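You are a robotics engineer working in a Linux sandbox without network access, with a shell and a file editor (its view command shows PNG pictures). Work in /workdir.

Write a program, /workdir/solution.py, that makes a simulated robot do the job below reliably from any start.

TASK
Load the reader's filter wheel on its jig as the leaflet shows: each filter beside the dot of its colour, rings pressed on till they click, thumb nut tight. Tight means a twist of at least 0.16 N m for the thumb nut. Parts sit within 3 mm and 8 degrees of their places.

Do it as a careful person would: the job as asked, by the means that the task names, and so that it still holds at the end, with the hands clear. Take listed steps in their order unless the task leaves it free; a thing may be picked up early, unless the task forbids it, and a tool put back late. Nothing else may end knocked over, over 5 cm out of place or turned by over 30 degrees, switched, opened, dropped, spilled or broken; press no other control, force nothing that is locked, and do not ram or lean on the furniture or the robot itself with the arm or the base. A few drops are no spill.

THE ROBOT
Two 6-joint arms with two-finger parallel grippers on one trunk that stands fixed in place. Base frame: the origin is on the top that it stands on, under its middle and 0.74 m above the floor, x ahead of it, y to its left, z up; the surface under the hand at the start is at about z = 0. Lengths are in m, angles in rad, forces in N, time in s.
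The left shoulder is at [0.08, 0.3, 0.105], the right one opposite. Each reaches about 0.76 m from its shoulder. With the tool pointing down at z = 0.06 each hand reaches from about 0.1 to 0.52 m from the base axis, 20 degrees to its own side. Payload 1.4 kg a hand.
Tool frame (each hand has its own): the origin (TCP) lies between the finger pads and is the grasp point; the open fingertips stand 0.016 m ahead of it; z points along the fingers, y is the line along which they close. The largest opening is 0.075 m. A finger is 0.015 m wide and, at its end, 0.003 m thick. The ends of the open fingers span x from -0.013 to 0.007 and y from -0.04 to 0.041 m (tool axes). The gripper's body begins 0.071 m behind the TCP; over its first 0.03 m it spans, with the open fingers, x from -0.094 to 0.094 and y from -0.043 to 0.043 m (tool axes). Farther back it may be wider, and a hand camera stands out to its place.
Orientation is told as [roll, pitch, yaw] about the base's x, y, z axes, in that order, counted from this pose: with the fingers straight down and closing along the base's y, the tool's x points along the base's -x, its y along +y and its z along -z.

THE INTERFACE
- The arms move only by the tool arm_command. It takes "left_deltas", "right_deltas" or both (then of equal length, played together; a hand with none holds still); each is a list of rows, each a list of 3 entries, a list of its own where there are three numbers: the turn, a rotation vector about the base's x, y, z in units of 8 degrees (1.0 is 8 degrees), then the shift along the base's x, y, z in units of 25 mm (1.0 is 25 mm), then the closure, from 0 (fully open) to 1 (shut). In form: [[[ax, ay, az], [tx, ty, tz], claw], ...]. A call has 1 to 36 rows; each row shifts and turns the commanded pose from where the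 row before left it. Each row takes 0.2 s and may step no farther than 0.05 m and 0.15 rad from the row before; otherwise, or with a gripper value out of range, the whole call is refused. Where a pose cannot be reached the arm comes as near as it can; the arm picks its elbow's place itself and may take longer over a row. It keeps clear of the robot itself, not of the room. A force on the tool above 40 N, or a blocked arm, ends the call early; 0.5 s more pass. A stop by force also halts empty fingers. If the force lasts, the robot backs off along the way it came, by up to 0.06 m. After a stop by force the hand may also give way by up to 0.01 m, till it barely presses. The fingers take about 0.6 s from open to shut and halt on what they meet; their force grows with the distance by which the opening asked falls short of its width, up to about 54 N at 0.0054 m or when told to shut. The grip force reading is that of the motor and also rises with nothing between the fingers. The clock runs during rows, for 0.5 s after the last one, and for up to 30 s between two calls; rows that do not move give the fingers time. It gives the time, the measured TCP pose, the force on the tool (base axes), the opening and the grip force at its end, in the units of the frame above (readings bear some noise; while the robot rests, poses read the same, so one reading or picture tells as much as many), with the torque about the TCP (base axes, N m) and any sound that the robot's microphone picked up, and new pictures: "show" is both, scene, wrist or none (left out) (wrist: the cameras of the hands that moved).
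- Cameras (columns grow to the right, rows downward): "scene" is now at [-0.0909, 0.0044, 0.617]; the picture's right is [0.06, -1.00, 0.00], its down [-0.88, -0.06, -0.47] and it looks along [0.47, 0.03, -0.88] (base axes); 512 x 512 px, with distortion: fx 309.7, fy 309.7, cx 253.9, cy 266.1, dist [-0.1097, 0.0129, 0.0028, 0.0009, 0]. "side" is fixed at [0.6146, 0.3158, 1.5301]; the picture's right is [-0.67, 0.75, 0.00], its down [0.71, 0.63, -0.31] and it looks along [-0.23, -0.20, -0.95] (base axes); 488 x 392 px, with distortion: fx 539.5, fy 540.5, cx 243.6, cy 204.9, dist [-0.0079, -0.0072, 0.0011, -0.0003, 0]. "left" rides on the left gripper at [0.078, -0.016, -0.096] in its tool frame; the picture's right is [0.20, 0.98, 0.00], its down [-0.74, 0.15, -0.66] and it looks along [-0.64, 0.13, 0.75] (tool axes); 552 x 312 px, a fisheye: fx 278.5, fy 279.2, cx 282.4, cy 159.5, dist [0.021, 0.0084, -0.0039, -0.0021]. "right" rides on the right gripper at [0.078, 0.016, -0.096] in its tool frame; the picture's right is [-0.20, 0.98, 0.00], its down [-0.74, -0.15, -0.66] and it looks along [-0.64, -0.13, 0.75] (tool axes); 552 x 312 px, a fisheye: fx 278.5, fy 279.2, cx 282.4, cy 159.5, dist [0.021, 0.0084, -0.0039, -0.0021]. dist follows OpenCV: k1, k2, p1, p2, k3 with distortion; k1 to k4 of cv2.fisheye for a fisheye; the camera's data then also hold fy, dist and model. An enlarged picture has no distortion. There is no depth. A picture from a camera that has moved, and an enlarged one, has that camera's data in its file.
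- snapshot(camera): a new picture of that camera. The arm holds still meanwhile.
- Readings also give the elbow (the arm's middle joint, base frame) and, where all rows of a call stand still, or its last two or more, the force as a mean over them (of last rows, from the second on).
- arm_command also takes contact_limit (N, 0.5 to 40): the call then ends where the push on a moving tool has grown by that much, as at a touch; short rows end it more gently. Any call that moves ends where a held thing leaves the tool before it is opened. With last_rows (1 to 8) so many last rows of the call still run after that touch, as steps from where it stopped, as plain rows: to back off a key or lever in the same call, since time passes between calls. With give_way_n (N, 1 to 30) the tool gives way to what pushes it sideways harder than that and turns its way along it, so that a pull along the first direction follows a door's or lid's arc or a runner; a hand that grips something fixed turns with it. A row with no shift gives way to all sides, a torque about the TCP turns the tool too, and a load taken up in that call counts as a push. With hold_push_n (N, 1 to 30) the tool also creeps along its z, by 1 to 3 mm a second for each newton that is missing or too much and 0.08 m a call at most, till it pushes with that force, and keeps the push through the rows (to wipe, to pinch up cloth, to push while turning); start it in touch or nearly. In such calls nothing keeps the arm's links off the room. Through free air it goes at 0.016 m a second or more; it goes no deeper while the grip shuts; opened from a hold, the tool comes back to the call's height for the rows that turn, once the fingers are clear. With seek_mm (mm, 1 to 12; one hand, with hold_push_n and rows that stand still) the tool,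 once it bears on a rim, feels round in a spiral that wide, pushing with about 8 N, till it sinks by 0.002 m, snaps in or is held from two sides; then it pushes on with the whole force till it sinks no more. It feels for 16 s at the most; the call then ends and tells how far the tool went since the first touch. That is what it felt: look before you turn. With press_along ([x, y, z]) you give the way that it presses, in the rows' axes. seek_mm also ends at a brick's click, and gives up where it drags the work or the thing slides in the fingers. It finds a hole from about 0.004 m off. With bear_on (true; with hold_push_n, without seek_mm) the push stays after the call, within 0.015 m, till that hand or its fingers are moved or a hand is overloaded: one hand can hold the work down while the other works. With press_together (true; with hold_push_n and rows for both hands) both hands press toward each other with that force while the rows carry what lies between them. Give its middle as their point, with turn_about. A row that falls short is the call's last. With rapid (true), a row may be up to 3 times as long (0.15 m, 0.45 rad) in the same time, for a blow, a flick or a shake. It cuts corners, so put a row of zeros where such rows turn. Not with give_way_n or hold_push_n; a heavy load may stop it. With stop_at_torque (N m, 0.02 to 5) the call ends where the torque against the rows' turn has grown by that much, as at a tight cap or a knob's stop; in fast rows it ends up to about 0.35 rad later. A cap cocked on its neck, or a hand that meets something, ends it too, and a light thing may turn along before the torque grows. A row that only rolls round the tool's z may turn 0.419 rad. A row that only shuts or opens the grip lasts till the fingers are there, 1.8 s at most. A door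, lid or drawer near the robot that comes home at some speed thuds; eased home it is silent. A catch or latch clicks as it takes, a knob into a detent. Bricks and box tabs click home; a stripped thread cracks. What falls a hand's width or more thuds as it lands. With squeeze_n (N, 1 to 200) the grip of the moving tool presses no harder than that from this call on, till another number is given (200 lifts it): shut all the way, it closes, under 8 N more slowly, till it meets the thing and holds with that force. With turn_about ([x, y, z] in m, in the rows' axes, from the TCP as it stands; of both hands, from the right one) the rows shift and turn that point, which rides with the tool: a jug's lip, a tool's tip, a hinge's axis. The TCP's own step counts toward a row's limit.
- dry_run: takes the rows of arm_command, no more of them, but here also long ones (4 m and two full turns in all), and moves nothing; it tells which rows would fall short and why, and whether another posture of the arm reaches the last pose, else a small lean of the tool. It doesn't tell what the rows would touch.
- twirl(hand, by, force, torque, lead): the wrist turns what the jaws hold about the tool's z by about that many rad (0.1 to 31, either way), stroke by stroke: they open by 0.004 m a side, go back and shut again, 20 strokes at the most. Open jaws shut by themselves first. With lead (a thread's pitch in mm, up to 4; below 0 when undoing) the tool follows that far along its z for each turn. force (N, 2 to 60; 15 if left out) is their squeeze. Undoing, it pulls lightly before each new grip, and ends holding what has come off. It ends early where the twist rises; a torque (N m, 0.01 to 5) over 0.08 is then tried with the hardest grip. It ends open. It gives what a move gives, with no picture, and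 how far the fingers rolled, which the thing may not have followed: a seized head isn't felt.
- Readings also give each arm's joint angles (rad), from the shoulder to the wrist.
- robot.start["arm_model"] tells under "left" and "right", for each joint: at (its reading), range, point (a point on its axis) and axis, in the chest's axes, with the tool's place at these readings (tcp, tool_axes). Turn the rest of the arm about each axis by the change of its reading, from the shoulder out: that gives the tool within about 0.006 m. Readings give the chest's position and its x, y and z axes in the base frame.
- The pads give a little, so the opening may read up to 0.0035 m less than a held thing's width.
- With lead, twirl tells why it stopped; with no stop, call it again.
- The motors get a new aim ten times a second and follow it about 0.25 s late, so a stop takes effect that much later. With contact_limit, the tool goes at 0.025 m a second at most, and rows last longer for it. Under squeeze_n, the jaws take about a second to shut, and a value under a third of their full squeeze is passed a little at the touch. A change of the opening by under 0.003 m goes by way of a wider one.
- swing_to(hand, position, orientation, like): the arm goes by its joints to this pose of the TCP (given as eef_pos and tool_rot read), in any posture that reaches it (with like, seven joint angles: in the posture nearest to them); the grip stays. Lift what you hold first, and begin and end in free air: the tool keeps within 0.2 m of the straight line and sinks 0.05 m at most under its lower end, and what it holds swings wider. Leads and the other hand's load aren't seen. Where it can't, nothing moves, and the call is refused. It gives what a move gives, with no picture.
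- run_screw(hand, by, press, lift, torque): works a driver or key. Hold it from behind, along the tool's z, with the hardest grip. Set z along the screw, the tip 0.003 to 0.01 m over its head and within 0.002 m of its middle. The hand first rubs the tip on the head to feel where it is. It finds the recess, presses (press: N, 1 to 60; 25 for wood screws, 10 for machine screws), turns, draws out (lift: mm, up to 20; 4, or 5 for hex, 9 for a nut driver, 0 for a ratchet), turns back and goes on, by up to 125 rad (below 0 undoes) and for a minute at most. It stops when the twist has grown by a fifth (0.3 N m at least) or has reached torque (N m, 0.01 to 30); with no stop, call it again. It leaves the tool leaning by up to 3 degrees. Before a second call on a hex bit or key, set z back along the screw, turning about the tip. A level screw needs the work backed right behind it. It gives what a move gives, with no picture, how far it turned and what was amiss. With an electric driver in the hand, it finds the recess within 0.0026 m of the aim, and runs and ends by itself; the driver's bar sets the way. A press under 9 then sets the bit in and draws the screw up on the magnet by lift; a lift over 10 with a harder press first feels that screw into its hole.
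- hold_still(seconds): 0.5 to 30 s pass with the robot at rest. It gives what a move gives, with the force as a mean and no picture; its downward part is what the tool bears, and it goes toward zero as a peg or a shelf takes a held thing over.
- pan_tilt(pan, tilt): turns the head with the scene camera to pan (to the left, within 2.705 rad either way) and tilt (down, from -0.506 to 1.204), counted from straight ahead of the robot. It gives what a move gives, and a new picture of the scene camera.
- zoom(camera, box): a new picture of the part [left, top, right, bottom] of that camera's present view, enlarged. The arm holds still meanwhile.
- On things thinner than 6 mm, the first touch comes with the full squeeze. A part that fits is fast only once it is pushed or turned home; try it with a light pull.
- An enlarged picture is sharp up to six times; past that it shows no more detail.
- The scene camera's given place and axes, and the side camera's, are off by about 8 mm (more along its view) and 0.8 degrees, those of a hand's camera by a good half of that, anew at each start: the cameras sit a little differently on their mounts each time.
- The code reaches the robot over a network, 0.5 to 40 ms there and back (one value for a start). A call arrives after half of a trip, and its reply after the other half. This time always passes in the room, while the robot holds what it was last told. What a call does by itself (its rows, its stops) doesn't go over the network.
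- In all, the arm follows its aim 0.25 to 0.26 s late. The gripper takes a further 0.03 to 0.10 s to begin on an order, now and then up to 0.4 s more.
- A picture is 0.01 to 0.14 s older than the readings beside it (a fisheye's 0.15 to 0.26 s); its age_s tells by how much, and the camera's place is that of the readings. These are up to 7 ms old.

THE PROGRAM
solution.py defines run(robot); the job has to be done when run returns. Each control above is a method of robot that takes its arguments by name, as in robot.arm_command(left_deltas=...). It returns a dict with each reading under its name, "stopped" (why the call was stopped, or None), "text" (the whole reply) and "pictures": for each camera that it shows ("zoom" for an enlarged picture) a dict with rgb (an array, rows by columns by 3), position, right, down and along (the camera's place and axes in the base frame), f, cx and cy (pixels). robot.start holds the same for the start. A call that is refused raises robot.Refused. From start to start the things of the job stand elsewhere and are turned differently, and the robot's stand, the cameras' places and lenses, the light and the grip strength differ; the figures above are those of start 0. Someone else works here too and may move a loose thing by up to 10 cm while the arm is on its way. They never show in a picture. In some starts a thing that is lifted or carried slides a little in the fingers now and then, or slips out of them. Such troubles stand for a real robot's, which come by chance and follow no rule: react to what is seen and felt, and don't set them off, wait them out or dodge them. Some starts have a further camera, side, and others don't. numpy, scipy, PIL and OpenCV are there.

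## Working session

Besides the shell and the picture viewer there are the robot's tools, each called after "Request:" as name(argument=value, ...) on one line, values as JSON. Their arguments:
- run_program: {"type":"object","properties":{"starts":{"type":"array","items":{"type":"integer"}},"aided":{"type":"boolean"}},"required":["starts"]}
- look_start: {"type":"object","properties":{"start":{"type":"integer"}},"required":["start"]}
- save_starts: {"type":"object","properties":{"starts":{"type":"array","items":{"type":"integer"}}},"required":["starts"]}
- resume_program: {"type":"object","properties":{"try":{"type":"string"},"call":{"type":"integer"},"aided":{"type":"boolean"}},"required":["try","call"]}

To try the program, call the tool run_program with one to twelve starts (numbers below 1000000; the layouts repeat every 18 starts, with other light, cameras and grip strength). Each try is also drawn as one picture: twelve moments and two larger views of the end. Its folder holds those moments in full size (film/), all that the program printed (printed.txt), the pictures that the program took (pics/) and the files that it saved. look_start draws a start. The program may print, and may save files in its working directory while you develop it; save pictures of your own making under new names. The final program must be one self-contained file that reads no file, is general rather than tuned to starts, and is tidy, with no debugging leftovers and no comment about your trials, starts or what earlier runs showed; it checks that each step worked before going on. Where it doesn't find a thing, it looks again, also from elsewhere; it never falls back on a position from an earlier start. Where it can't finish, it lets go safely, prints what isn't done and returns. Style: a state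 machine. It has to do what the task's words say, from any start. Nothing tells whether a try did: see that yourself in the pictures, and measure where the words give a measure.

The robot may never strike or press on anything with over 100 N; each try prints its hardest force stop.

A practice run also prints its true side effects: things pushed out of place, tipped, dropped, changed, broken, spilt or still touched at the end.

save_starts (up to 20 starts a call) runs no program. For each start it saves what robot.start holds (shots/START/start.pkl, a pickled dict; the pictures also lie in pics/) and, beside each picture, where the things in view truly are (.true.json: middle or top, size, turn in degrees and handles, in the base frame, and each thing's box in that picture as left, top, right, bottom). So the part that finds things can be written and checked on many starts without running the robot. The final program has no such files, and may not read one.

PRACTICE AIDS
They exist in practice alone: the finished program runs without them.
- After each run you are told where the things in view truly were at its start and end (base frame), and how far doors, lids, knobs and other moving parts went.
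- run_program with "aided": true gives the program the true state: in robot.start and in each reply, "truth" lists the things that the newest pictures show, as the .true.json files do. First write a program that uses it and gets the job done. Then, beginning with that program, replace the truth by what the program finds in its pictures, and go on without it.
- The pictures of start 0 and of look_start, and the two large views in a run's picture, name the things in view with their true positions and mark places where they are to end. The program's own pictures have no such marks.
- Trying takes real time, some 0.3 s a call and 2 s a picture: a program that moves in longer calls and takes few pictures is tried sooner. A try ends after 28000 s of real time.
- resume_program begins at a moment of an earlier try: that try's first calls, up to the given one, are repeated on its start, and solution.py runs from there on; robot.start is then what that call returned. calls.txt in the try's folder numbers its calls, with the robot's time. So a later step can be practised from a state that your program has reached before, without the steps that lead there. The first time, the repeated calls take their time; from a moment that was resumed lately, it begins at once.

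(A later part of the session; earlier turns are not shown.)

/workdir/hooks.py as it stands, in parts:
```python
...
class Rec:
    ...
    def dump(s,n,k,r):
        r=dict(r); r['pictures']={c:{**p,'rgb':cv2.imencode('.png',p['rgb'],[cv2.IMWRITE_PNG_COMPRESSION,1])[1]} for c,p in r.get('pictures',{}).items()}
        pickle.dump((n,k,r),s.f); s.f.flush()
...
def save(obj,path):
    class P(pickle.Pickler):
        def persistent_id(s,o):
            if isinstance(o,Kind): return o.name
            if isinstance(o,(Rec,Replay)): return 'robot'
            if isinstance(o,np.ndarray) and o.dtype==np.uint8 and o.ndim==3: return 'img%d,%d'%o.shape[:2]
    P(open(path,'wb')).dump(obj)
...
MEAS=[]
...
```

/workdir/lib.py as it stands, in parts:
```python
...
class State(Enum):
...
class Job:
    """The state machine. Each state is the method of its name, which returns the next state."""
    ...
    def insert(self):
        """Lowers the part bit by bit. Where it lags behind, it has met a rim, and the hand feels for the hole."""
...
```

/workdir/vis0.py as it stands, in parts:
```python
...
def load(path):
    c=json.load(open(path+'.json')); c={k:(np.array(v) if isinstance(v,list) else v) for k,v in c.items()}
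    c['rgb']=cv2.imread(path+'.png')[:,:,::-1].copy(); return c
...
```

View /workdir/runs/049_start51/film.png

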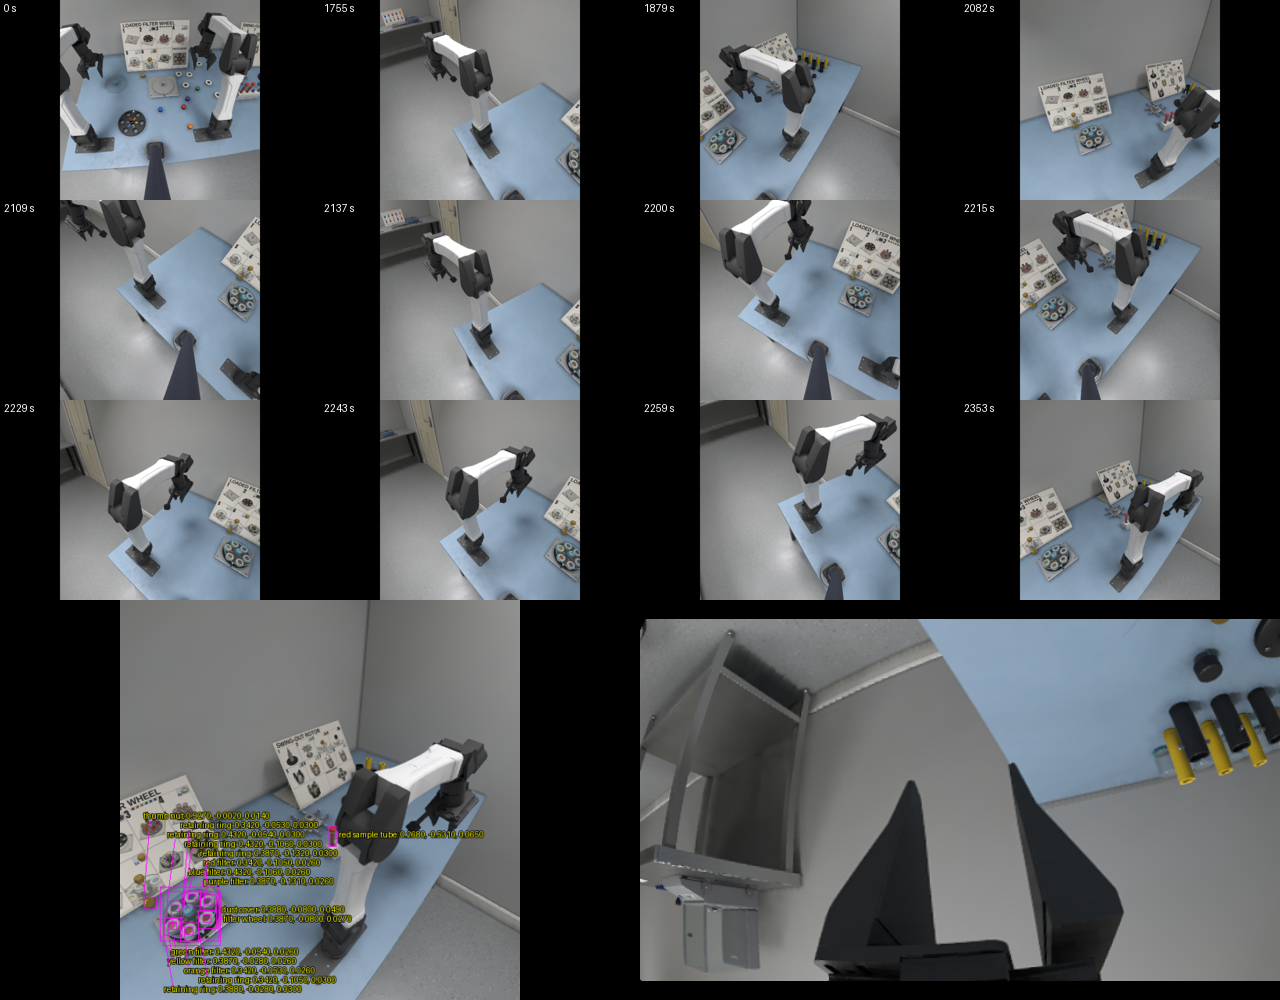

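```bash
cd /workdir && ls runs/049_start51 runs/049_start51/film; ls runs/049_start51/pics | wc -l; sed -n 1,5p runs/049_start51/calls.txt; sed -n 345,440p runs/049_start51/calls.txt | cut -c1-220; cat hooks.py; cat dev.py
```

```text
runs/049_start51:
calls.txt
film
film.png
pics
printed.txt
solution.py

runs/049_start51/film:
00_0s.png
01_1755s.png
02_1879s.png
03_2082s.png
04_2109s.png
05_2137s.png
06_2200s.png
07_2215s.png
08_2229s.png
09_2243s.png
10_2259s.png
11_2353s.png
1556
1 1.6 s pan_tilt
2 3.9 s pan_tilt
3 5.7 s pan_tilt
4 5.8 s zoom
5 12.7 s arm_command
345 713.4 s arm_command
346 713.4 s zoom
347 715.8 s arm_command
348 717.4 s arm_command
349 717.4 s zoom
350 719.1 s arm_command
351 720.9 s arm_command
352 720.9 s zoom
353 731.1 s arm_command
354 732.6 s arm_command
355 740.6 s arm_command
356 743.7 s arm_command
357 743.7 s zoom
358 752.2 s arm_command
359 752.2 s zoom
360 755.6 s arm_command
361 755.6 s zoom
362 757.5 s arm_command
363 758.6 s arm_command
364 760.4 s arm_command
365 760.4 s zoom
366 766.4 s arm_command
367 766.5 s zoom
368 769.5 s arm_command
369 769.5 s zoom
370 771.6 s arm_command
371 773.2 s arm_command
372 774.7 s arm_command
373 774.7 s zoom
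374 776.4 s arm_command
375 778.3 s arm_command
376 778.4 s zoom
377 787.9 s arm_command
378 789.4 s arm_command
379 797.2 s arm_command
380 800.2 s arm_command
381 800.2 s zoom
382 803.7 s arm_command
383 803.7 s zoom
384 805.7 s arm_command
385 806.8 s arm_command
386 808.5 s arm_command
387 808.6 s zoom
388 811.2 s arm_command
389 812.3 s arm_command
390 814.1 s arm_command
391 821.9 s arm_command
392 823.0 s arm_command
393 823.0 s zoom
394 824.9 s pan_tilt
395 824.9 s zoom
396 825.2 s zoom
397 825.6 s zoom
398 827.4 s pan_tilt
399 827.4 s zoom
400 827.6 s zoom
401 834.3 s arm_command
402 840.9 s arm_command
403 840.9 s zoom
404 842.7 s pan_tilt
405 842.7 s zoom
406 843.0 s zoom
407 843.3 s zoom
408 845.1 s pan_tilt
409 845.1 s zoom
410 845.4 s zoom
411 851.9 s arm_command
412 854.8 s arm_command
413 854.8 s zoom
414 858.4 s arm_command
415 858.4 s zoom
416 863.6 s arm_command
417 863.6 s zoom
418 866.8 s arm_command
419 866.9 s zoom
420 872.7 s arm_command
421 879.7 s arm_command
422 879.7 s zoom
423 883.2 s arm_command
424 883.2 s zoom
425 891.3 s arm_command
426 891.4 s zoom
427 896.1 s pan_tilt
428 896.2 s zoom
429 899.9 s zoom
430 901.0 s zoom
431 903.8 s zoom
432 905.9 s zoom
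433 909.0 s zoom
434 909.5 s zoom
435 912.4 s pan_tilt
436 912.5 s zoom
437 915.2 s pan_tilt
438 915.2 s zoom
439 916.2 s zoom
440 919.8 s pan_tilt
"""development only: logging, overlays, replay"""
import pickle, numpy as np, cv2, os, time
import lib
from lib import *
np.set_printoptions(suppress=True,linewidth=220,precision=2)
LOG=open('log.txt','a') if os.path.basename(os.getcwd())!='workdir' else None
def log(*a):
    print(*a,file=LOG,flush=True)
class Rec:
    def __init__(s,robot):
        s.r=robot; s.start=robot.start; s.Refused=robot.Refused; s.n=0; s.f=open('calls.pkl','wb'); s.dump('start',{},robot.start)
    def dump(s,n,k,r):
        r=dict(r); r['pictures']={c:{**p,'rgb':cv2.imencode('.png',p['rgb'],[cv2.IMWRITE_PNG_COMPRESSION,1])[1]} for c,p in r.get('pictures',{}).items()}
        pickle.dump((n,k,r),s.f); s.f.flush()
    def __getattr__(s,n):
        if n.startswith('__'): raise AttributeError(n)
        f=getattr(s.r,n)
        def g(**k):
            r=f(**k); s.n+=1; s.dump(n,k,r); Rec.count=s.n
            return r
        return g
    def __reduce__(s): return (int,())
Rec.count=0
def calls(run):
    out=[]; f=open(run+'/calls.pkl','rb')
    while True:
        try: n,k,r=pickle.load(f)
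        except EOFError: return out
        out.append((n,k,r))
def decode(r):
    r=dict(r); r['pictures']={c:{**p,'rgb':cv2.imdecode(p['rgb'],1)} for c,p in r['pictures'].items()}; return r
class Done(Exception): pass
class Replay:
    class Refused(Exception): pass
    def __init__(s,run): s.c=calls(run); s.start=decode(s.c[0][2]); s.n=0
    def __getattr__(s,n):
        if n.startswith('__'): raise AttributeError(n)
        def g(**k):
            s.n+=1; Rec.count=s.n
            if s.n>=len(s.c) or s.c[s.n][0]!=n: raise Done(f'call {s.n} {n}')
            return decode(s.c[s.n][2])
        return g
    def __reduce__(s): return (int,())
OUT='ov'; DRAW=True; _last=[None,None,None]
def overlay(view,m,frame,tag):
    if not DRAW: return
    os.makedirs(OUT,exist_ok=True)
    if _last[0] is not view: _last[:]=view,np.clip(view.image[:,:,::-1]*1.25,0,255).astype(np.uint8).copy(),0
    im=_last[1]; px,n,_=m.outline(frame)
    if len(px):
        o,c=view.edges_across(px,n,2)
        for (u,v),g in zip(px,(abs(o)<1)&(c>2.5)): cv2.circle(im,(int(u*16),int(v*16)),14,(0,255,0) if g else (0,0,255),-1,cv2.LINE_AA,4)
    _last[2]+=1; cv2.putText(im,tag,(4,16*_last[2]),0,.5,(0,255,255),1,cv2.LINE_AA)
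    cv2.imwrite(f'{OUT}/{Rec.count:04d}.jpg',im,[cv2.IMWRITE_JPEG_QUALITY,92])
NAMES={id(k.shape):k.name for k in (JIG,WHEEL,FILTER,RING,COVER,NUT)}
Thing.name=property(lambda s: f"{s.colour} {s.kind.name}".strip())
_best=Matcher.best
def best(s):
    m=_best(s)
    if QUIET: return m
    nm=NAMES.get(id(s.shape),'fingers')
    if m is None: log(f'  [{Rec.count}] match {nm} none'); return m
    d=difference(m.pose,s.guess)
    log(f'  [{Rec.count}] match {nm} share {m.share:.2f} n {m.count:.0f} at',m.pose[:3,3]*1e3,'d',d[:3]/DEG,d[3:]*1e3,'rest',m.rest[3:]*1e3)
    overlay(s.view,s,m.pose,f'{Rec.count} {nm} {m.share:.2f}')
    return m
Matcher.best=best
KINDS={k.name:k for k in (JIG,WHEEL,FILTER,RING,COVER,NUT)}
def save(obj,path):
    class P(pickle.Pickler):
        def persistent_id(s,o):
            if isinstance(o,Kind): return o.name
            if isinstance(o,(Rec,Replay)): return 'robot'
            if isinstance(o,np.ndarray) and o.dtype==np.uint8 and o.ndim==3: return 'img%d,%d'%o.shape[:2]
    P(open(path,'wb')).dump(obj)
def restore(path,robot):
    class U(pickle.Unpickler):
        def persistent_load(s,i):
            if i.startswith('img'): return np.zeros((*map(int,i[3:].split(',')),3),np.uint8)
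            return robot if i=='robot' else KINDS[i]
    job=U(open(path,'rb')).load(); job.bench.__dict__.setdefault('mirages',[]); return job
_send=Arm.send
def send(s,rows,**k):
    r=_send(s,rows,**k)
    extra={a:b for a,b in r.items() if 'joints allow' not in a and not a.startswith(('left_','right_')) and a not in ('time_s','text','pictures','stopped','chest position','chest axes','head pan, tilt','truth','stops so far')}
    log(f'[{Rec.count}] t={r["time_s"]} {s.side} rows {len(rows)}',k,'at',s.place()*1e3,'yaw %.0f lean %.1f'%(hand_yaw(s.pose())/DEG,180-lean_of(s.pose())/DEG),'open %.1f'%(s.opening*1e3),'lag %.1f %.1f'%(norm(difference(s.reading,s.command)[3:])*1e3,norm(difference(s.reading,s.command)[:3])/DEG),'F',np.array(r[s.side+'_wrist_force']),'M',r[s.side+'_ft_torque'],r['stopped'] or '',extra or '')
    return r
Arm.send=send
import lib as _lib
SAVE_STATES=('choose',)
def _wrap(name):
    f=getattr(Job,name)
    def g(s):
        if name in SAVE_STATES and not isinstance(s.robot,Replay): save(s,f'ck{Rec.count}.pkl')
        t0=time.process_time(); log(f'=== [{Rec.count}] {name.upper()}',s.step.name if s.step and name not in('choose','search','comb') else '')
        r=f(s)
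        if name=='choose' and r is State.APPROACH:
            p=s.plan; log('PLAN',s.step.name,'<-',s.part.name,s.part.place()*1e3,p.arm.side,'lean %.0f'%(lean_of(s.part.pose())/DEG) if s.part.astray else '','cost %.2f tilt %.0f pick %.0f put %s'%(p.cost,p.tilt/DEG,p.pick_yaw/DEG,p.put_yaw if p.put_yaw is None else round(p.put_yaw/DEG)),'' if p.halt is None else ('HALT',p.halt.place*1e3,round(p.halt.yaw/DEG)),'cpu %.1f'%(time.process_time()-t0))
        if name in('survey','search','comb'):
            for t in s.bench.things:
                if t.parent is None: log('FOUND',t.name,t.place()*1e3,round(yaw_of(t.pose())/DEG,1),'lean %.0f'%(lean_of(t.pose())/DEG))
            if name=='survey' and s.bench.clutter: cv2.imwrite('clutter.png',((s.bench.clutter.distances<0)*255).astype(np.uint8))
        if name=='read_dots': log('DOTS',[x.colour for x in s.steps if x.kind is FILTER])
        if name in('align','insert','release','start_nut','turn_nut'): log('  OFFSET',s.offset()*1e3)
        log('   ->',r.name)
        return r
    setattr(Job,name,g)
for _s in State:
    if _s is not State.END: _wrap(_s.name.lower())
_inspect=Job.inspect
def inspect(s):
    r=_inspect(s); log('  OFF',r,s.offset()*1e3,'lean %.1f'%(lean_of(s.part.pose())/DEG),'held',s.part.local()[:3,3]*1e3); return r
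Job.inspect=inspect
def resume(robot,run,n,state='CHOOSE'):
    log("RESUMED",n); robot=Rec(robot); robot.n=Rec.count=n; job=restore(f'/workdir/runs/{run}/ck{n}.pkl',robot); job.run(State[state]); return job
MEAS=[]
_learn=Bench.learn
def learn(s,body,view,match,slack,only_news=False):
    arm=view.camera.parent
    if isinstance(body,Thing) and isinstance(arm,Arm) and not isinstance(body.parent,Arm):
        MEAS.append(dict(n=Rec.count,side=arm.side,joints=arm.joints,reading=arm.reading,name=body.name,loose=body.parent is None,rel=inv(view.pose)@nudged(match.pose,match.rest),
                    noise=match.noise.copy(),at=match.pose,mount=view.camera.local(),opening=arm.opening))
    return _learn(s,body,view,match,slack,only_news)
Bench.learn=learn

QUIET=False
_comb=Bench.comb
def comb(s,view,middle,reach,kind,colours):
    global QUIET
    QUIET=True; n=len(s.things); t0=time.process_time()
    try: r=_comb(s,view,middle,reach,kind,colours)
    finally: QUIET=False
    t=s.things[-1] if len(s.things)>n else None
    log(f'  [{Rec.count}] comb {kind.name} at',middle*1e3,'cpu %.1f'%(time.process_time()-t0),'nothing' if t is None else (t.name,t.waist()*1e3,'lean %.0f az %.0f'%(lean_of(t.pose())/DEG,np.arctan2(t.pose()[1,2],t.pose()[0,2])/DEG)))
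    if t is not None: overlay(view,Matcher(view,kind.shape,None,None),t.pose(),f'{Rec.count} comb')
    return r
Bench.comb=comb
_halt_for=Planner.halt_for
def halt_for(s,arm,thing):
    h=_halt_for(s,arm,thing); log('  HALT slant %.0f'%(slant_of(thing.local())/DEG),h and (h.place*1e3,'cost %.1f yaw %.0f tilt %.0f pitch %.0f'%(h.cost,h.yaw/DEG,h.tilt/DEG,h.pitch/DEG))); return h
Planner.halt_for=halt_for
_update=Belief.update
def update(s,effect,miss,noise):
    x=s.surprise(effect,miss,noise)
    if x>20 and not QUIET: log(f'  [{Rec.count}] SURPRISE {x:.0f}',miss[:3]/DEG,miss[3:]*1e3)
    _update(s,effect,miss,noise)
Belief.update=update
import sys
sys.path.insert(0,'/workdir')
from hooks import *
def run(robot):
    job=Job(Rec(robot))
    try: job.run()
    finally: save(job,'job.pkl'); pickle.dump(MEAS,open('meas.pkl','wb'))
```

```bash
cd /workdir && ls runs/049_start51/pics | sed -n 1,12p; ls runs/049_start51/pics | grep png | sed -n 150,230p | tr '\n' ' '; cat pic.py
```

```text
000_left.json
000_left.png
000_right.json
000_right.png
000_scene.json
000_scene.png
000_side.json
000_side.png
001_scene.json
001_scene.png
002_scene.json
002_scene.png
1097_zoom.png 1098_scene.png 1099_zoom.png 109_zoom.png 1100_scene.png 1101_zoom.png 1102_scene.png 1103_zoom.png 1104_scene.png 1105_zoom.png 1106_scene.png 1107_zoom.png 1108_scene.png 1109_zoom.png 1110_scene.png 1111_zoom.png 1112_scene.png 1113_zoom.png 1114_scene.png 1115_zoom.png 1116_scene.png 1117_zoom.png 1118_zoom.png 1119_zoom.png 111_zoom.png 1122_zoom.png 1124_zoom.png 1127_zoom.png 1131_zoom.png 1133_zoom.png 114_zoom.png 117_zoom.png 120_zoom.png 122_zoom.png 126_zoom.png 129_zoom.png 136_zoom.png 137_scene.png 138_zoom.png 139_zoom.png 140_zoom.png 141_scene.png 142_zoom.png 143_zoom.png 147_zoom.png 148_scene.png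 149_zoom.png 150_zoom.png 151_zoom.png 152_scene.png 153_zoom.png 154_zoom.png 157_zoom.png 159_zoom.png 162_zoom.png 164_zoom.png 168_zoom.png 170_zoom.png 173_zoom.png 177_zoom.png 179_zoom.png 183_zoom.png 185_zoom.png 188_zoom.png 190_zoom.png 193_zoom.png 195_zoom.png 198_zoom.png 202_zoom.png 204_zoom.png 206_zoom.png 208_zoom.png 210_zoom.png 214_zoom.png 216_zoom.png 218_zoom.png 222_zoom.png 225_zoom.png 227_zoom.png 229_zoom.png 232_zoom.png """montage of the pictures of some calls of a run"""
from hooks import *
import sys
run='runs/'+sys.argv[1].replace('_','_start'); c=calls(run); size=int(sys.argv[2]); ims=[]
import re
first=int(re.search(r'\[(\d+)\]',open(run+'/log.txt').read())[1]); off=0
if 'RESUMED' in open(run+'/log.txt').read(200): off=int(re.search(r'RESUMED (\d+)',open(run+'/log.txt').read(200))[1])
if os.environ.get('OFF'): off=int(os.environ['OFF'])
for n in map(int,sys.argv[3:]):
    p=list(decode(c[n-off][2])['pictures'].values())[0]; im=p['rgb'][:,:,::-1]; s=size/max(im.shape[:2]); im=cv2.resize(im,None,fx=s,fy=s,interpolation=cv2.INTER_AREA)
    o=np.zeros((size,size,3),np.uint8); o[:im.shape[0],:im.shape[1]]=im[:size,:size]; cv2.putText(o,str(n),(4,20),0,.7,(0,255,255),2); ims.append(o)
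cols=max(1,min(len(ims),1560//size)); ims+=[ims[0]*0]*(-len(ims)%cols)
cv2.imwrite('tmp/a.png',np.vstack([np.hstack(ims[i:i+cols]) for i in range(0,len(ims),cols)]))
```

```bash
cd /workdir && cat > mon.py <<'E'
"""montage of saved pictures of a final-file run"""
import sys,glob,cv2,numpy as np
run='runs/'+sys.argv[1].replace('_','_start'); size=int(sys.argv[2]); ims=[]
for n in sys.argv[3:]:
    f=glob.glob(f'{run}/pics/{int(n):03d}_*.png')[0]; im=cv2.imread(f); s=size/max(im.shape[:2]); im=cv2.resize(im,None,fx=s,fy=s,interpolation=cv2.INTER_AREA)
    o=np.zeros((size,size,3),np.uint8); o[:im.shape[0],:im.shape[1]]=im[:size,:size]; cv2.putText(o,str(n),(4,20),0,.7,(0,255,255),2); ims.append(o)
cols=max(1,min(len(ims),1560//size)); ims+=[ims[0]*0]*(-len(ims)%cols)
cv2.imwrite('tmp/a.png',np.vstack([np.hstack(ims[i:i+cols]) for i in range(0,len(ims),cols)]))
E
ls runs/049_start51/pics | grep png | grep -E "^(3[89][0-9]|4[0-9][0-9])_" | tr '\n' ' '; cat runs/049_start51/pics/402_*.json
```

```text
380_zoom.png 382_zoom.png 384_zoom.png 388_zoom.png 391_zoom.png 396_zoom.png 398_zoom.png 401_zoom.png 405_zoom.png 407_zoom.png 409_zoom.png 413_zoom.png 416_zoom.png 422_zoom.png 424_zoom.png 428_zoom.png 434_zoom.png 435_scene.png 436_zoom.png 437_zoom.png 438_zoom.png 439_scene.png 440_zoom.png 441_zoom.png 444_zoom.png 445_scene.png 446_zoom.png 447_zoom.png 448_zoom.png 449_scene.png 450_zoom.png 451_zoom.png 454_zoom.png 456_zoom.png 458_zoom.png 460_zoom.png 463_zoom.png 465_zoom.png 468_zoom.png 469_scene.png 470_zoom.png 471_zoom.png 472_zoom.png 473_zoom.png 474_zoom.png 475_zoom.png 476_zoom.png 477_scene.png 478_zoom.png 479_scene.png 480_zoom.png 481_zoom.png 482_scene.png 483_zoom.png 484_scene.png 485_zoom.png 486_scene.png 487_zoom.png 488_scene.png 489_zoom.png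 490_scene.png 491_zoom.png 492_scene.png 493_zoom.png 494_scene.png 495_zoom.png 496_scene.png 497_zoom.png 498_scene.png 499_zoom.png cat: 'runs/049_start51/pics/402_*.json': No such file or directory
```

```bash
cd /workdir && python3 mon.py 049_51 390 422 424 428 434 436 454 456 458 470 471 472 && cat runs/049_start51/pics/470_zoom.json
```

```text
{"position": [-0.0791, -0.0263, 0.635], "right": [-0.31, -0.9507, 0.0], "down": [-0.7145, 0.233, -0.6597], "along": [0.6272, -0.2045, -0.7516], "f": 1835.9, "cx": 388.2, "cy": 248.4, "age_s": 0.044}
```

View /workdir/tmp/a.png

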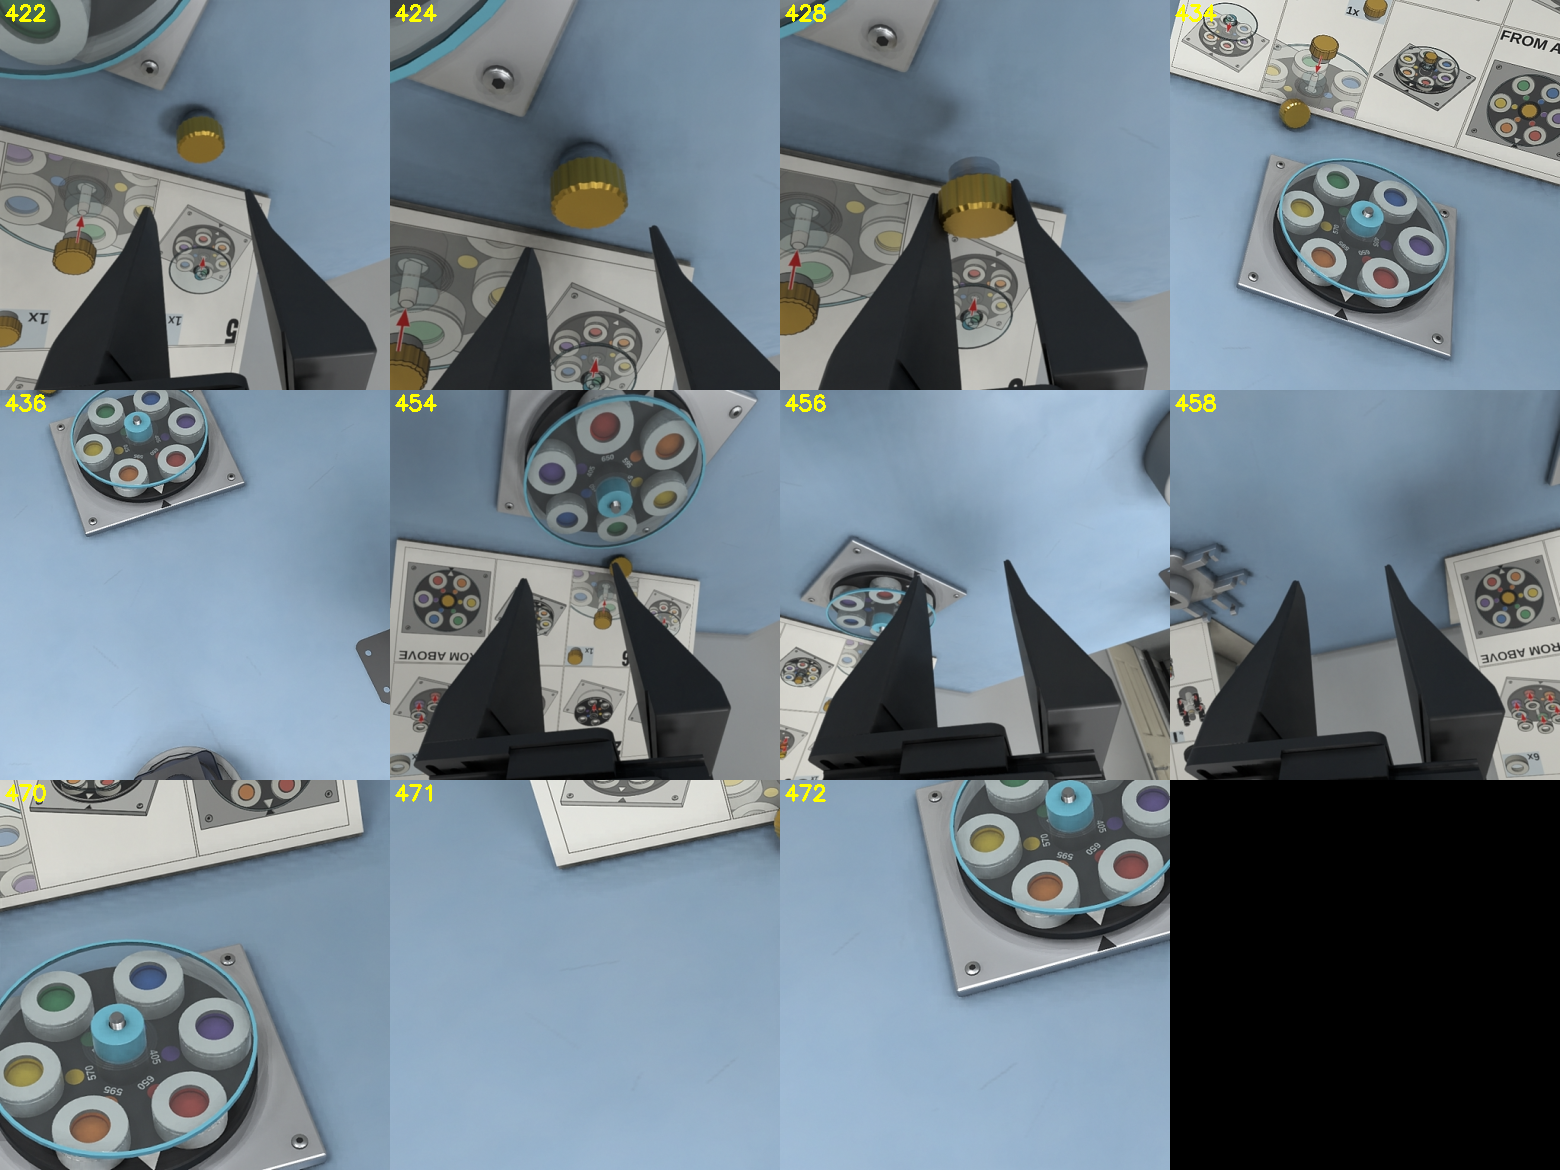

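```bash
cd /workdir && cat > solution.py <<'E'
import sys
sys.path.insert(0,'/workdir')
from hooks import *
def run(robot):
    job=Job(Rec(robot))
    search=Job.search
    def once(s):
        if s.searches>=1: return State.END
        return search(s)
    Job.search=once
    try: job.run()
    finally: save(job,'job.pkl'); pickle.dump(MEAS,open('meas.pkl','wb'))
E
```

```text
(no output)
```

Request:
run_program(starts=[51])

```text
start 51: the program ran to its end; ended at 966 s after 437 calls; force stops 0; side effects: none; picture: runs/050_start51/film.png
truly, at the start (base frame, m): filter wheel middle [0.163, 0.111, 0.013], turned 82.0 degrees; purple filter middle [0.276, -0.212, 0.009], turned 178.0 degrees; blue filter middle [0.222, -0.046, 0.009], turned 177.0 degrees; green filter middle [0.344, -0.292, 0.009], turned -49.0 degrees; yellow filter middle [0.16, -0.366, 0.009], turned -79.0 degrees; orange filter middle [0.107, -0.189, 0.009], turned -7.0 degrees; red filter middle [0.225, -0.178, 0.009], turned -50.0 degrees; dust cover middle [0.444, 0.22, 0.009], turned -72.0 degrees; retaining ring middle [0.375, -0.222, 0.008], turned -100.0 degrees; retaining ring middle [0.474, -0.197, 0.008], turned -30.0 degrees; retaining ring middle [0.283, -0.403, 0.008], turned 68.0 degrees; retaining ring middle [0.463, -0.268, 0.008], turned 14.0 degrees; retaining ring middle [0.561, -0.364, 0.008], turned -25.0 degrees; retaining ring middle [0.383, -0.377, 0.008], turned -58.0 degrees; thumb nut middle [0.484, 0.042, 0.012], turned -16.0 degrees; red sample tube middle [0.268, -0.531, 0.065], turned -90.0 degrees
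truly, at the end (base frame, m): filter wheel middle [0.387, -0.08, 0.027], turned -89.0 degrees; purple filter middle [0.388, -0.131, 0.026], turned -172.0 degrees; blue filter middle [0.432, -0.105, 0.026], turned 147.0 degrees; green filter middle [0.432, -0.053, 0.026], turned -19.0 degrees; yellow filter middle [0.386, -0.028, 0.026], turned 41.0 degrees; orange filter middle [0.342, -0.054, 0.026], turned 4.0 degrees; red filter middle [0.342, -0.106, 0.026], turned -71.0 degrees; dust cover middle [0.387, -0.08, 0.049], turned -122.0 degrees; retaining ring middle [0.342, -0.106, 0.03], turned -70.0 degrees; retaining ring middle [0.387, -0.028, 0.03], turned 10.0 degrees; retaining ring middle [0.388, -0.132, 0.03], turned 109.0 degrees; retaining ring middle [0.432, -0.105, 0.03], turned 44.0 degrees; retaining ring middle [0.432, -0.053, 0.03], turned 14.0 degrees; retaining ring middle [0.342, -0.054, 0.03], turned 2.0 degrees; thumb nut middle [0.387, -0.08, 0.069], turned -9.0 degrees; blue sample tube middle [0.268, -0.657, 0.065], turned -90.0 degrees
The filter wheel is loaded.
```

```bash
cd /workdir && cp old/final049.py solution.py && python3 st.py runs/050_start51 | tail -20; grep -n "PLAN nut" -A40 runs/050_start51/log.txt | cut -c1-230 | head -70; ls runs/050_start51/*.pkl; cat lg.py st.py | head -40
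```

```text
runs/050_start51
    survey
   [26] wheel <- wheel [163.61 114.64 0.09] right cost 1.45 tilt 16 pick 150 put -20 cpu 1.9 : ok
   [54] read_dots ['red', 'purple', 'blue', 'green', 'yellow', 'orange']
   [57] purple filter at pocket 2 <- purple filter [ 278.53 -213.8 0. ] right cost 0.62 tilt 4 pick 20 put 30 cpu 11.4 : ok
   [75] red filter at pocket 1 <- red filter [ 227.05 -180.72 0.01] right cost 0.62 tilt 4 pick 40 put 30 cpu 9.4 : approach recover search
   [91] red filter at pocket 1 <- red filter [256.48 -89.43 -0.01] right cost 0.61 tilt 4 pick 50 put 30 cpu 8.5 : ok
   [109] blue filter at pocket 3 <- blue filter [224.53 -48.27 -0.01] right cost 0.70 tilt 8 pick 60 put 30 cpu 6.7 : ok
   [127] orange filter at pocket 6 <- orange filter [ 108.74 -191.1 -0.01] right cost 0.77 tilt 4 pick 30 put 40 cpu 4.0 : ok
   [146] green filter at pocket 4 <- green filter [ 347.17 -294.6 -0.01] right cost 0.77 tilt 12 pick 0 put 30 cpu 3.2 : ok
   [165] yellow filter at pocket 5 <- yellow filter [ 162.43 -369.21 -0.01] right cost 1.00 tilt 8 pick -80 put 40 cpu 1.0 : ok
   [183] ring at pocket 1 <- ring [ 377.96 -224.12 -0.01] right cost 0.67 tilt 4 pick 10 put 40 cpu 10.1 : ok
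   [202] ring at pocket 6 <- ring [ 386.42 -379.65 0. ] right cost 0.73 tilt 4 pick -10 put 50 cpu 7.1 : ok
   [220] ring at pocket 3 <- ring [ 466.09 -269.63 -0.01] right cost 0.74 tilt 8 pick 0 put 30 cpu 4.3 : ok
   [239] ring at pocket 2 <- ring [ 285.85 -406.14 -0.01] right cost 0.75 tilt 4 pick -30 put 10 cpu 4.8 : ok
   [260] ring at pocket 5 <- ring [ 476.87 -198.6 0.02] right cost 0.91 tilt 8 pick 0 put 40 cpu 2.5 : ok
   [278] ring at pocket 4 <- ring [ 564.58 -366.65 -0.01] right cost 1.55 tilt 24 pick 40 put 80 cpu 0.8 : ok
   [296] cover <- cover [445.7 219.13 0.12] left cost 0.94 tilt 20 pick -10 put -50 cpu 1.1 : approach grip carry recover search
   [321] cover <- cover [425.38 217.95 0.11] left cost 1.02 tilt 24 pick -10 put -50 cpu 1.1 : ok
   [343] nut <- nut [486.27 41.44 -0. ] right cost 1.26 tilt 24 pick 40 put 90 cpu 1.0 : approach grip carry align start_nut turn_nut x13 finish
864:PLAN nut <- nut [486.27  41.44  -0.  ] right  cost 1.26 tilt 24 pick 40 put 90  cpu 1.0
865-   -> APPROACH
866-=== [343] APPROACH nut
867-[345] t=725.3 left rows 42 {} at [ -2.85 665.12 210.03] yaw 100 lean 30.2 open 33.6 lag 0.8 0.1 F [-0.6 -0.2 -0.8] M [0.0, 0.0, -0.01]  
868-[347] t=736.2 right rows 49 {} at [456.72  18.15  97.65] yaw 40 lean 23.6 open 42.7 lag 1.3 0.4 F [ 0.7  0.5 -0.1] M [0.0, 0.02, 0.02]  
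869-  [348] match nut share 0.91 n 150 at [485.88  41.54  -0.25] d [-0.    0.19 -0.09] [-0.39  0.1  -0.25] rest [-0.1  -0.02  0.04]
870-  [348] match nut share 0.91 n 149 at [486.3   41.47  -0.03] d [0.01 0.12 0.01] [ 0.05  0.02 -0.03] rest [-0.09 -0.02  0.04]
871-[349] t=739.8 right rows 13 {} at [481.59  37.46  55.68] yaw 40 lean 24.0 open 42.7 lag 1.0 0.1 F [6.4 5.7 2. ] M [0.0, 0.07, -0.02]  
872-  [350] match nut share 0.79 n 126 at [486.33  41.4   -0.08] d [ 0.03 -0.03  0.  ] [ 0.08 -0.05 -0.08] rest [ 0.02  0.01 -0.01]
873-   -> GRIP
874-=== [350] GRIP nut
875-[351] t=741.8 right rows 6 {} at [482.67  37.05  28.62] yaw 40 lean 24.0 open 42.7 lag 1.1 0.1 F [2.4 2.1 0.8] M [-0.02, 0.01, -0.05]  
876-[352] t=743.0 right rows 2 {} at [481.85  38.03  29.88] yaw 40 lean 24.0 open 28.5 lag 1.4 0.1 F [-0.4  0.7  0.5] M [0.01, -0.03, -0.01]  
877-[353] t=744.7 right rows 6 {} at [481.59  39.35  59.1 ] yaw 40 lean 23.9 open 28.4 lag 1.4 0.2 F [-3.2 -2.2 -3.1] M [0.05, 0.01, 0.01]  
878-  [354] match nut share 0.93 n 95 at [485.55  42.45  29.15] d [-0.4   0.02  0.2 ] [-0.23 -0.47 -0.05] rest [ 0. -0. -0.]
879-   -> CARRY
880-=== [354] CARRY nut
881-[355] t=751.5 right rows 29 {} at [387.44 -87.25 107.77] yaw 90 lean 24.0 open 28.4 lag 1.8 0.2 F [ 0.2 -0.3  0.3] M [0.03, 0.05, 0.01]  
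882-   -> ALIGN
883-=== [355] ALIGN nut
884-  [356] match nut share 0.92 n 94 at [387.92 -82.7   77.7 ] d [-0.18 -0.16  0.11] [ 0.03  0.04 -0.09] rest [ 0.  0. -0.]
885-  [356] match nut share 0.92 n 94 at [387.91 -82.69  77.71] d [-0.14 -0.13  0.04] [ 0.02  0.05 -0.09] rest [ 0.01  0.01 -0.01]
886-  [356] match wheel share 0.89 n 90 at [388.99 -80.58  14.25] d [-0.27 -0.34  0.17] [ 0.06  0.8  -0.44] rest [-0.01 -0.02  0.02]
887-  OFF True [-0.95 -2.27 20.9 ] lean 0.5 held [ 7.45 -0.19 29.5 ]
888-[357] t=754.5 right rows 9 {} at [388.09 -86.73  98.01] yaw 90 lean 24.0 open 28.4 lag 1.2 0.1 F [ 0.  -0.5  0.4] M [-0.02, 0.04, 0.01]  
889-  [358] match nut share 0.93 n 94 at [388.07 -81.71  68.08] d [-0.18 -0.2   0.14] [ 0.02 -0.25  0.04] rest [ 0. -0.  0.]
890-  [358] match nut share 0.95 n 96 at [388.08 -81.65  68.05] d [-0.14 -0.17  0.05] [ 0.02 -0.19  0.02] rest [ 0.   -0.06  0.03]
891-  [358] match wheel share 0.89 n 90 at [388.94 -81.22  14.64] d [-0.15 -0.14  0.14] [ 0.02  0.16 -0.03] rest [-0.   -0.02  0.01]
892-  OFF True [-0.91 -0.31 10.77] lean 0.3 held [ 7.45 -0.19 29.5 ]
893-[359] t=757.6 right rows 9 {} at [389.31 -86.57  96.61] yaw 90 lean 24.1 open 28.4 lag 0.6 0.1 F [ 2.5  2.  -0.2] M [0.04, -0.01, 0.0]  
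894-  [360] match nut share 0.95 n 97 at [389.43 -81.64  66.72] d [-0.24 -0.31  0.21] [ 0.03 -0.33  0.08] rest [ 0. -0.  0.]
895-  [360] match nut share 0.96 n 98 at [389.43 -81.52  66.66] d [-0.17 -0.21  0.06] [ 0.02 -0.21  0.02] rest [ 0.   -0.07  0.03]
896-  [360] match wheel share 0.89 n 90 at [388.94 -81.1   14.93] d [-0.1  -0.09  0.03] [0.02 0.27 0.25] rest [-0.   -0.02  0.03]
897-  OFF True [ 0.41 -0.24  9.15] lean 0.1 held [ 7.45 -0.19 29.49]
898-  OFFSET [ 0.41 -0.24  9.15]
899-   -> START_NUT
900-=== [360] START_NUT nut
901-[361] t=760.0 right rows 4 {} at [389.03 -87.37  93.95] yaw 90 lean 24.1 open 28.4 lag 1.4 0.0 F [2.9 1.  4.8] M [-0.06, 0.28, 0.05]  
902-[362] t=765.0 right rows 22 {'stop_at_torque': 0.35, 'hold_push_n': 3, 'press_along': [0, 0, -1]} at [385.18 -77.6   93.09] yaw -49 lean 24.7 open 28.4 lag 0.0 0.0 F [-1.1 -3.   3.7] M [0.06, 0.05, 0.01]  
903-[363] t=766.5 right rows 5 {} at [385.24 -76.91  94.59] yaw -50 lean 24.7 open 28.4 lag 5.6 1.3 F [-3.  -6.1 -7.4] M [0.41, -0.39, -0.07]  
904-[364] t=768.0 right rows 5 {} at [385.11 -77.4   93.51] yaw -49 lean 24.7 open 28.4 lag 0.5 0.4 F [3.2 3.2 7.9] M [-0.14, 0.25, -0.03]  
runs/050_start51/calls.pkl
runs/050_start51/ck109.pkl
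runs/050_start51/ck127.pkl
runs/050_start51/ck146.pkl
runs/050_start51/ck165.pkl
runs/050_start51/ck183.pkl
runs/050_start51/ck202.pkl
runs/050_start51/ck220.pkl
runs/050_start51/ck239.pkl
runs/050_start51/ck26.pkl
runs/050_start51/ck260.pkl
runs/050_start51/ck278.pkl
runs/050_start51/ck296.pkl
runs/050_start51/ck321.pkl
runs/050_start51/ck343.pkl
runs/050_start51/ck54.pkl
runs/050_start51/ck57.pkl
runs/050_start51/ck75.pkl
runs/050_start51/ck91.pkl
runs/050_start51/job.pkl
runs/050_start51/meas.pkl
"""the log of a run between two call numbers, shortened"""
import sys,re
run,a,b=sys.argv[1],int(sys.argv[2]),int(sys.argv[3]); n=0
if not run.startswith('runs'): run='runs/'+run.replace('_','_start')
for l in open(run+'/log.txt'):
    m=re.search(r'\[(\d+)\]',l)
    if m: n=int(m[1])
    if a<=n<=b and not l.startswith(('   ->','FOUND')):
        l=re.sub(r'\s+',' ',l.strip()).replace('[ ','[').replace(' ]',']')
        l=re.sub(r' rest \[.*','',l); l=re.sub(r"\{'stopped in.*",'',l).replace(' {} ',' ').replace('; the commanded pose is now the measured one','')
        l=re.sub(r'(\.\d)\d+',r'\1',l) if 'share' not in l else re.sub(r'(share \d\.\d\d.*? at )(.*)',lambda m:m[1]+re.sub(r'(\.\d)\d+',r'\1',m[2]),l)
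        print(l[:260])
"""summary of the states of runs"""
import sys,re
for run in sys.argv[1:]:
    L=open(run+'/log.txt').read().split('\n'); out=[]; line=''
    for l in L:
        m=re.match(r'=== \[(\d+)\] (\w+)',l)
        if m:
            if m[2]=='CHOOSE': out.append(line); line=f'[{m[1]}]'
            else: line+=' '+m[2].lower()
        elif l.startswith('PLAN'): line+=' '+re.sub(r'\s+',' ',l[5:])+' :'
        elif l.startswith('DOTS'): line+=l[4:]
    out.append(line)
    print(run)
    for l in out:
        l=re.sub(r'( turn_nut)+',lambda m:' turn_nut x%d'%(len(m[0])//9),l).replace(' approach grip carry align insert press release',' ok').replace(' approach grip carry align insert release',' ok')
        print('  ',l)
```

```bash
cd /workdir && ls shots | tr '\n' ' '; python3 - <<'E'
import json,glob,numpy as np
first=True
for s in sorted(map(int,__import__('os').listdir('shots'))):
    T={}
    for f in glob.glob(f'shots/{s}/**/*.true.json',recursive=True):
        d=json.load(open(f))
        for t in (d if isinstance(d,list) else d.get('things',d)):
            T[t['name']]=t
    l=T.get('wheel leaflet'); j=[v for k,v in T.items() if 'jig' in k]
    if first and l: print(l,j); first=False
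    if l: print(s,l.get('middle'),l.get('size'),l.get('turn_deg',l.get('turn')),[x.get('middle') for x in j])
E
```

```text
0 1 10 11 12 13 14 15 16 17 2 3 4 5 6 7 8 9 {'name': 'wheel leaflet', 'centre': [0.628, -0.132, 0.133], 'size': [0.42, 0.193, 0.265], 'yaw': -89.0, 'tilt': 0, 'foot_top_z': [0.0, 0.265], 'box': [-42, 123, 154, 431]} []
8 None [0.42, 0.193, 0.265] None []
10 None [0.42, 0.193, 0.265] None []
17 None [0.42, 0.193, 0.265] None []
```

```bash
cd /workdir && ls; ls runs | tail -60 | tr '\n' ' '; grep -l -i "drop" *.py
```

```text
__pycache__
build.py
c3.py
chk.py
cl.py
cl2.py
clutter.png
dev.py
drop.py
e1.py
e2.py
e3.py
e4.py
e5.py
e6.py
ed.py
ex.py
fitm.py
fitm2.py
g10.py
g9.py
geo.py
geo2.py
hc.py
hooks.py
hs.py
j3.py
jc.py
jt.py
jt2.py
kin.py
lg.py
lib.py
mon.py
mont.py
mv.py
old
ov.py
pic.py
pics
pl.py
pr.py
pz.py
pz2.py
raw.py
replay.py
rs.py
runs
sc.py
shots
sl.py
sl2.py
sl3.py
so.py
solution.py
src
ss.py
st.py
start0
sv.py
t1.py
t2.py
t3.py
t4.py
t5.py
t6.py
t7.py
t8.py
tl.py
tmp
ts.py
unused.py
vis0.py
037_start12 037_start13 037_start14 037_start15 037_start16 037_start2 037_start9 038_start12 038_start3 039_start12 040_start12 041_start12 042_start12 043_start12 044_start12 045_start18 045_start22 045_start23 045_start24 045_start25 045_start28 046_start29 046_start40 047_start19 047_start20 047_start21 047_start26 047_start27 047_start30 047_start31 047_start32 047_start33 047_start34 047_start35 047_start36 048_start37 048_start38 048_start39 048_start41 048_start42 048_start43 048_start44 048_start45 048_start46 048_start47 048_start48 048_start49 049_start50 049_start51 049_start52 049_start53 049_start54 049_start55 049_start56 049_start57 049_start58 049_start59 049_start60 049_start61 050_start51 drop.py
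```

```bash
cd /workdir && cat drop.py; cat rs.py | head -30; python3 - <<'E'
import json,glob,numpy as np
for s in (8,10,17):
    for f in glob.glob(f'shots/{s}/**/*.true.json',recursive=True):
        d=json.load(open(f))
        for t in (d if isinstance(d,list) else d.get('things',d)):
            if 'leaflet' in t['name']: print(s,f[-20:],t)
E
grep -h -o "wheel leaflet middle[^;]*" -r runs/*/printed.txt 2>/dev/null | sort | uniq -c
```

```text
"""development: making strays"""
from hooks import *
def fetch(job,part,tilt=None):
    pl=job.planner; best=None
    for arm in job.bench.arms:
        c=pl.grips(arm,part,part.kind.hold(part.pose()))+(1.2*abs(TILTS) if tilt is None else 3*abs(TILTS-tilt*DEG)); i,j=np.unravel_index(c.argmin(),c.shape)
        if best is None or c.min()<best.cost: best=Plan(c.min(),arm,TILTS[j],YAWS[i],YAWS[i])
    job.plan,job.part=best,part; job.step=next(s for s in job.waiting if s.kind is part.kind)
    assert job.approach() is State.GRIP; job.grip(); return best
def drop(job,place,tilt,twist=0):
    arm=job.arm; az=arm.chain.azimuth(np.array(place))+twist*DEG
    R=tool_rotation(az,tilt*DEG); goal=pose(place,R); job.travel(arm,goal,snug=False)
    arm.set_opening(0.06); job.bench.forget(job.part); job.travel(arm,raised(arm.pose(),.03),snug=False)
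"""statistics of insertions and releases"""
import sys,re,collections,numpy as np
np.set_printoptions(precision=2,suppress=True,linewidth=200)
Z=collections.defaultdict(list); S=collections.defaultdict(list); L=[]; LAG=collections.defaultdict(list); SP=collections.defaultdict(list)
for run in sys.argv[1:]:
    st=kind=None
    for l in open(run+'/log.txt'):
        m=re.match(r'=== \[(\d+)\] (\w+) ?(.*)',l)
        if m: st=m[2]; kind=next((k for k in('wheel','filter','ring','cover','nut') if k in m[3]),None); first=True; n=m[1]; continue
        if st=='INSERT' and l.startswith('  OFFSET'): Z[kind].append((float(re.findall(r'-?\d+\.?\d*',l)[2]),run[-9:],n))
        m=re.search(r'match (\w+) share (\S+) n (\d+)',l)
        if m and st=='RELEASE' and m[1]==kind and first: S[kind].append((float(m[2]),run[-9:],n)); first=False
        m=re.search(r'lag (\S+) (\S+)',l)
        if m and st in('APPROACH','CARRY','CHOOSE','SEARCH','SURVEY','FINISH','TURN_NUT','GRIP'): LAG[st].append((float(m[1]),float(m[2])))
for k in Z: v=np.array([x[0] for x in Z[k]]); print('z',k,len(v),np.percentile(v,[0,10,50,90,100]),sorted(Z[k])[-4:] if k!='ring' else '')
for k in S: v=np.array([x[0] for x in S[k]]); print('share',k,len(v),np.percentile(v,[0,10,50,90,100]),sorted(S[k])[:5])
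for k in LAG: print('lag',k,np.percentile(LAG[k],[50,99,100],axis=0).T)
8 s/000_side.true.json {'name': 'wheel leaflet', 'centre': [0.628, -0.132, 0.133], 'size': [0.42, 0.193, 0.265], 'yaw': -89.0, 'tilt': 0, 'foot_top_z': [0.0, 0.265], 'box': [148, 153, 232, 238]}
8 /000_scene.true.json {'name': 'wheel leaflet', 'centre': [0.628, -0.132, 0.133], 'size': [0.42, 0.193, 0.265], 'yaw': -89.0, 'tilt': 0, 'foot_top_z': [0.0, 0.265], 'box': [175, 92, 327, 209]}
8 /000_right.true.json {'name': 'wheel leaflet', 'centre': [0.628, -0.132, 0.133], 'size': [0.42, 0.193, 0.265], 'yaw': -89.0, 'tilt': 0, 'foot_top_z': [0.0, 0.265], 'box': [281, 94, 606, 450]}
8 s/000_left.true.json {'name': 'wheel leaflet', 'centre': [0.628, -0.132, 0.133], 'size': [0.42, 0.193, 0.265], 'yaw': -89.0, 'tilt': 0, 'foot_top_z': [0.0, 0.265], 'box': [-42, 123, 154, 431]}
10 s/000_side.true.json {'name': 'wheel leaflet', 'centre': [0.572, -0.095, 0.133], 'size': [0.42, 0.193, 0.265], 'yaw': -94.0, 'tilt': 0, 'foot_top_z': [0.0, 0.265], 'box': [306, 127, 433, 292]}
10 /000_scene.true.json {'name': 'wheel leaflet', 'centre': [0.572, -0.095, 0.133], 'size': [0.42, 0.193, 0.265], 'yaw': -94.0, 'tilt': 0, 'foot_top_z': [0.0, 0.265], 'box': [86, 86, 289, 242]}
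10 /000_right.true.json {'name': 'wheel leaflet', 'centre': [0.572, -0.095, 0.133], 'size': [0.42, 0.193, 0.265], 'yaw': -94.0, 'tilt': 0, 'foot_top_z': [0.0, 0.265], 'box': [289, 89, 605, 461]}
10 s/000_left.true.json {'name': 'wheel leaflet', 'centre': [0.572, -0.095, 0.133], 'size': [0.42, 0.193, 0.265], 'yaw': -94.0, 'tilt': 0, 'foot_top_z': [0.0, 0.265], 'box': [-39, 69, 179, 463]}
17 s/000_side.true.json {'name': 'wheel leaflet', 'centre': [0.572, -0.152, 0.133], 'size': [0.42, 0.193, 0.265], 'yaw': -93.0, 'tilt': 0, 'foot_top_z': [0.0, 0.265], 'box': [320, 125, 422, 312]}
17 /000_scene.true.json {'name': 'wheel leaflet', 'centre': [0.572, -0.152, 0.133], 'size': [0.42, 0.193, 0.265], 'yaw': -93.0, 'tilt': 0, 'foot_top_z': [0.0, 0.265], 'box': [114, 58, 311, 213]}
17 /000_right.true.json {'name': 'wheel leaflet', 'centre': [0.572, -0.152, 0.133], 'size': [0.42, 0.193, 0.265], 'yaw': -93.0, 'tilt': 0, 'foot_top_z': [0.0, 0.265], 'box': [246, 63, 604, 456]}
17 s/000_left.true.json {'name': 'wheel leaflet', 'centre': [0.572, -0.152, 0.133], 'size': [0.42, 0.193, 0.265], 'yaw': -93.0, 'tilt': 0, 'foot_top_z': [0.0, 0.265], 'box': [-39, 77, 150, 434]}
```

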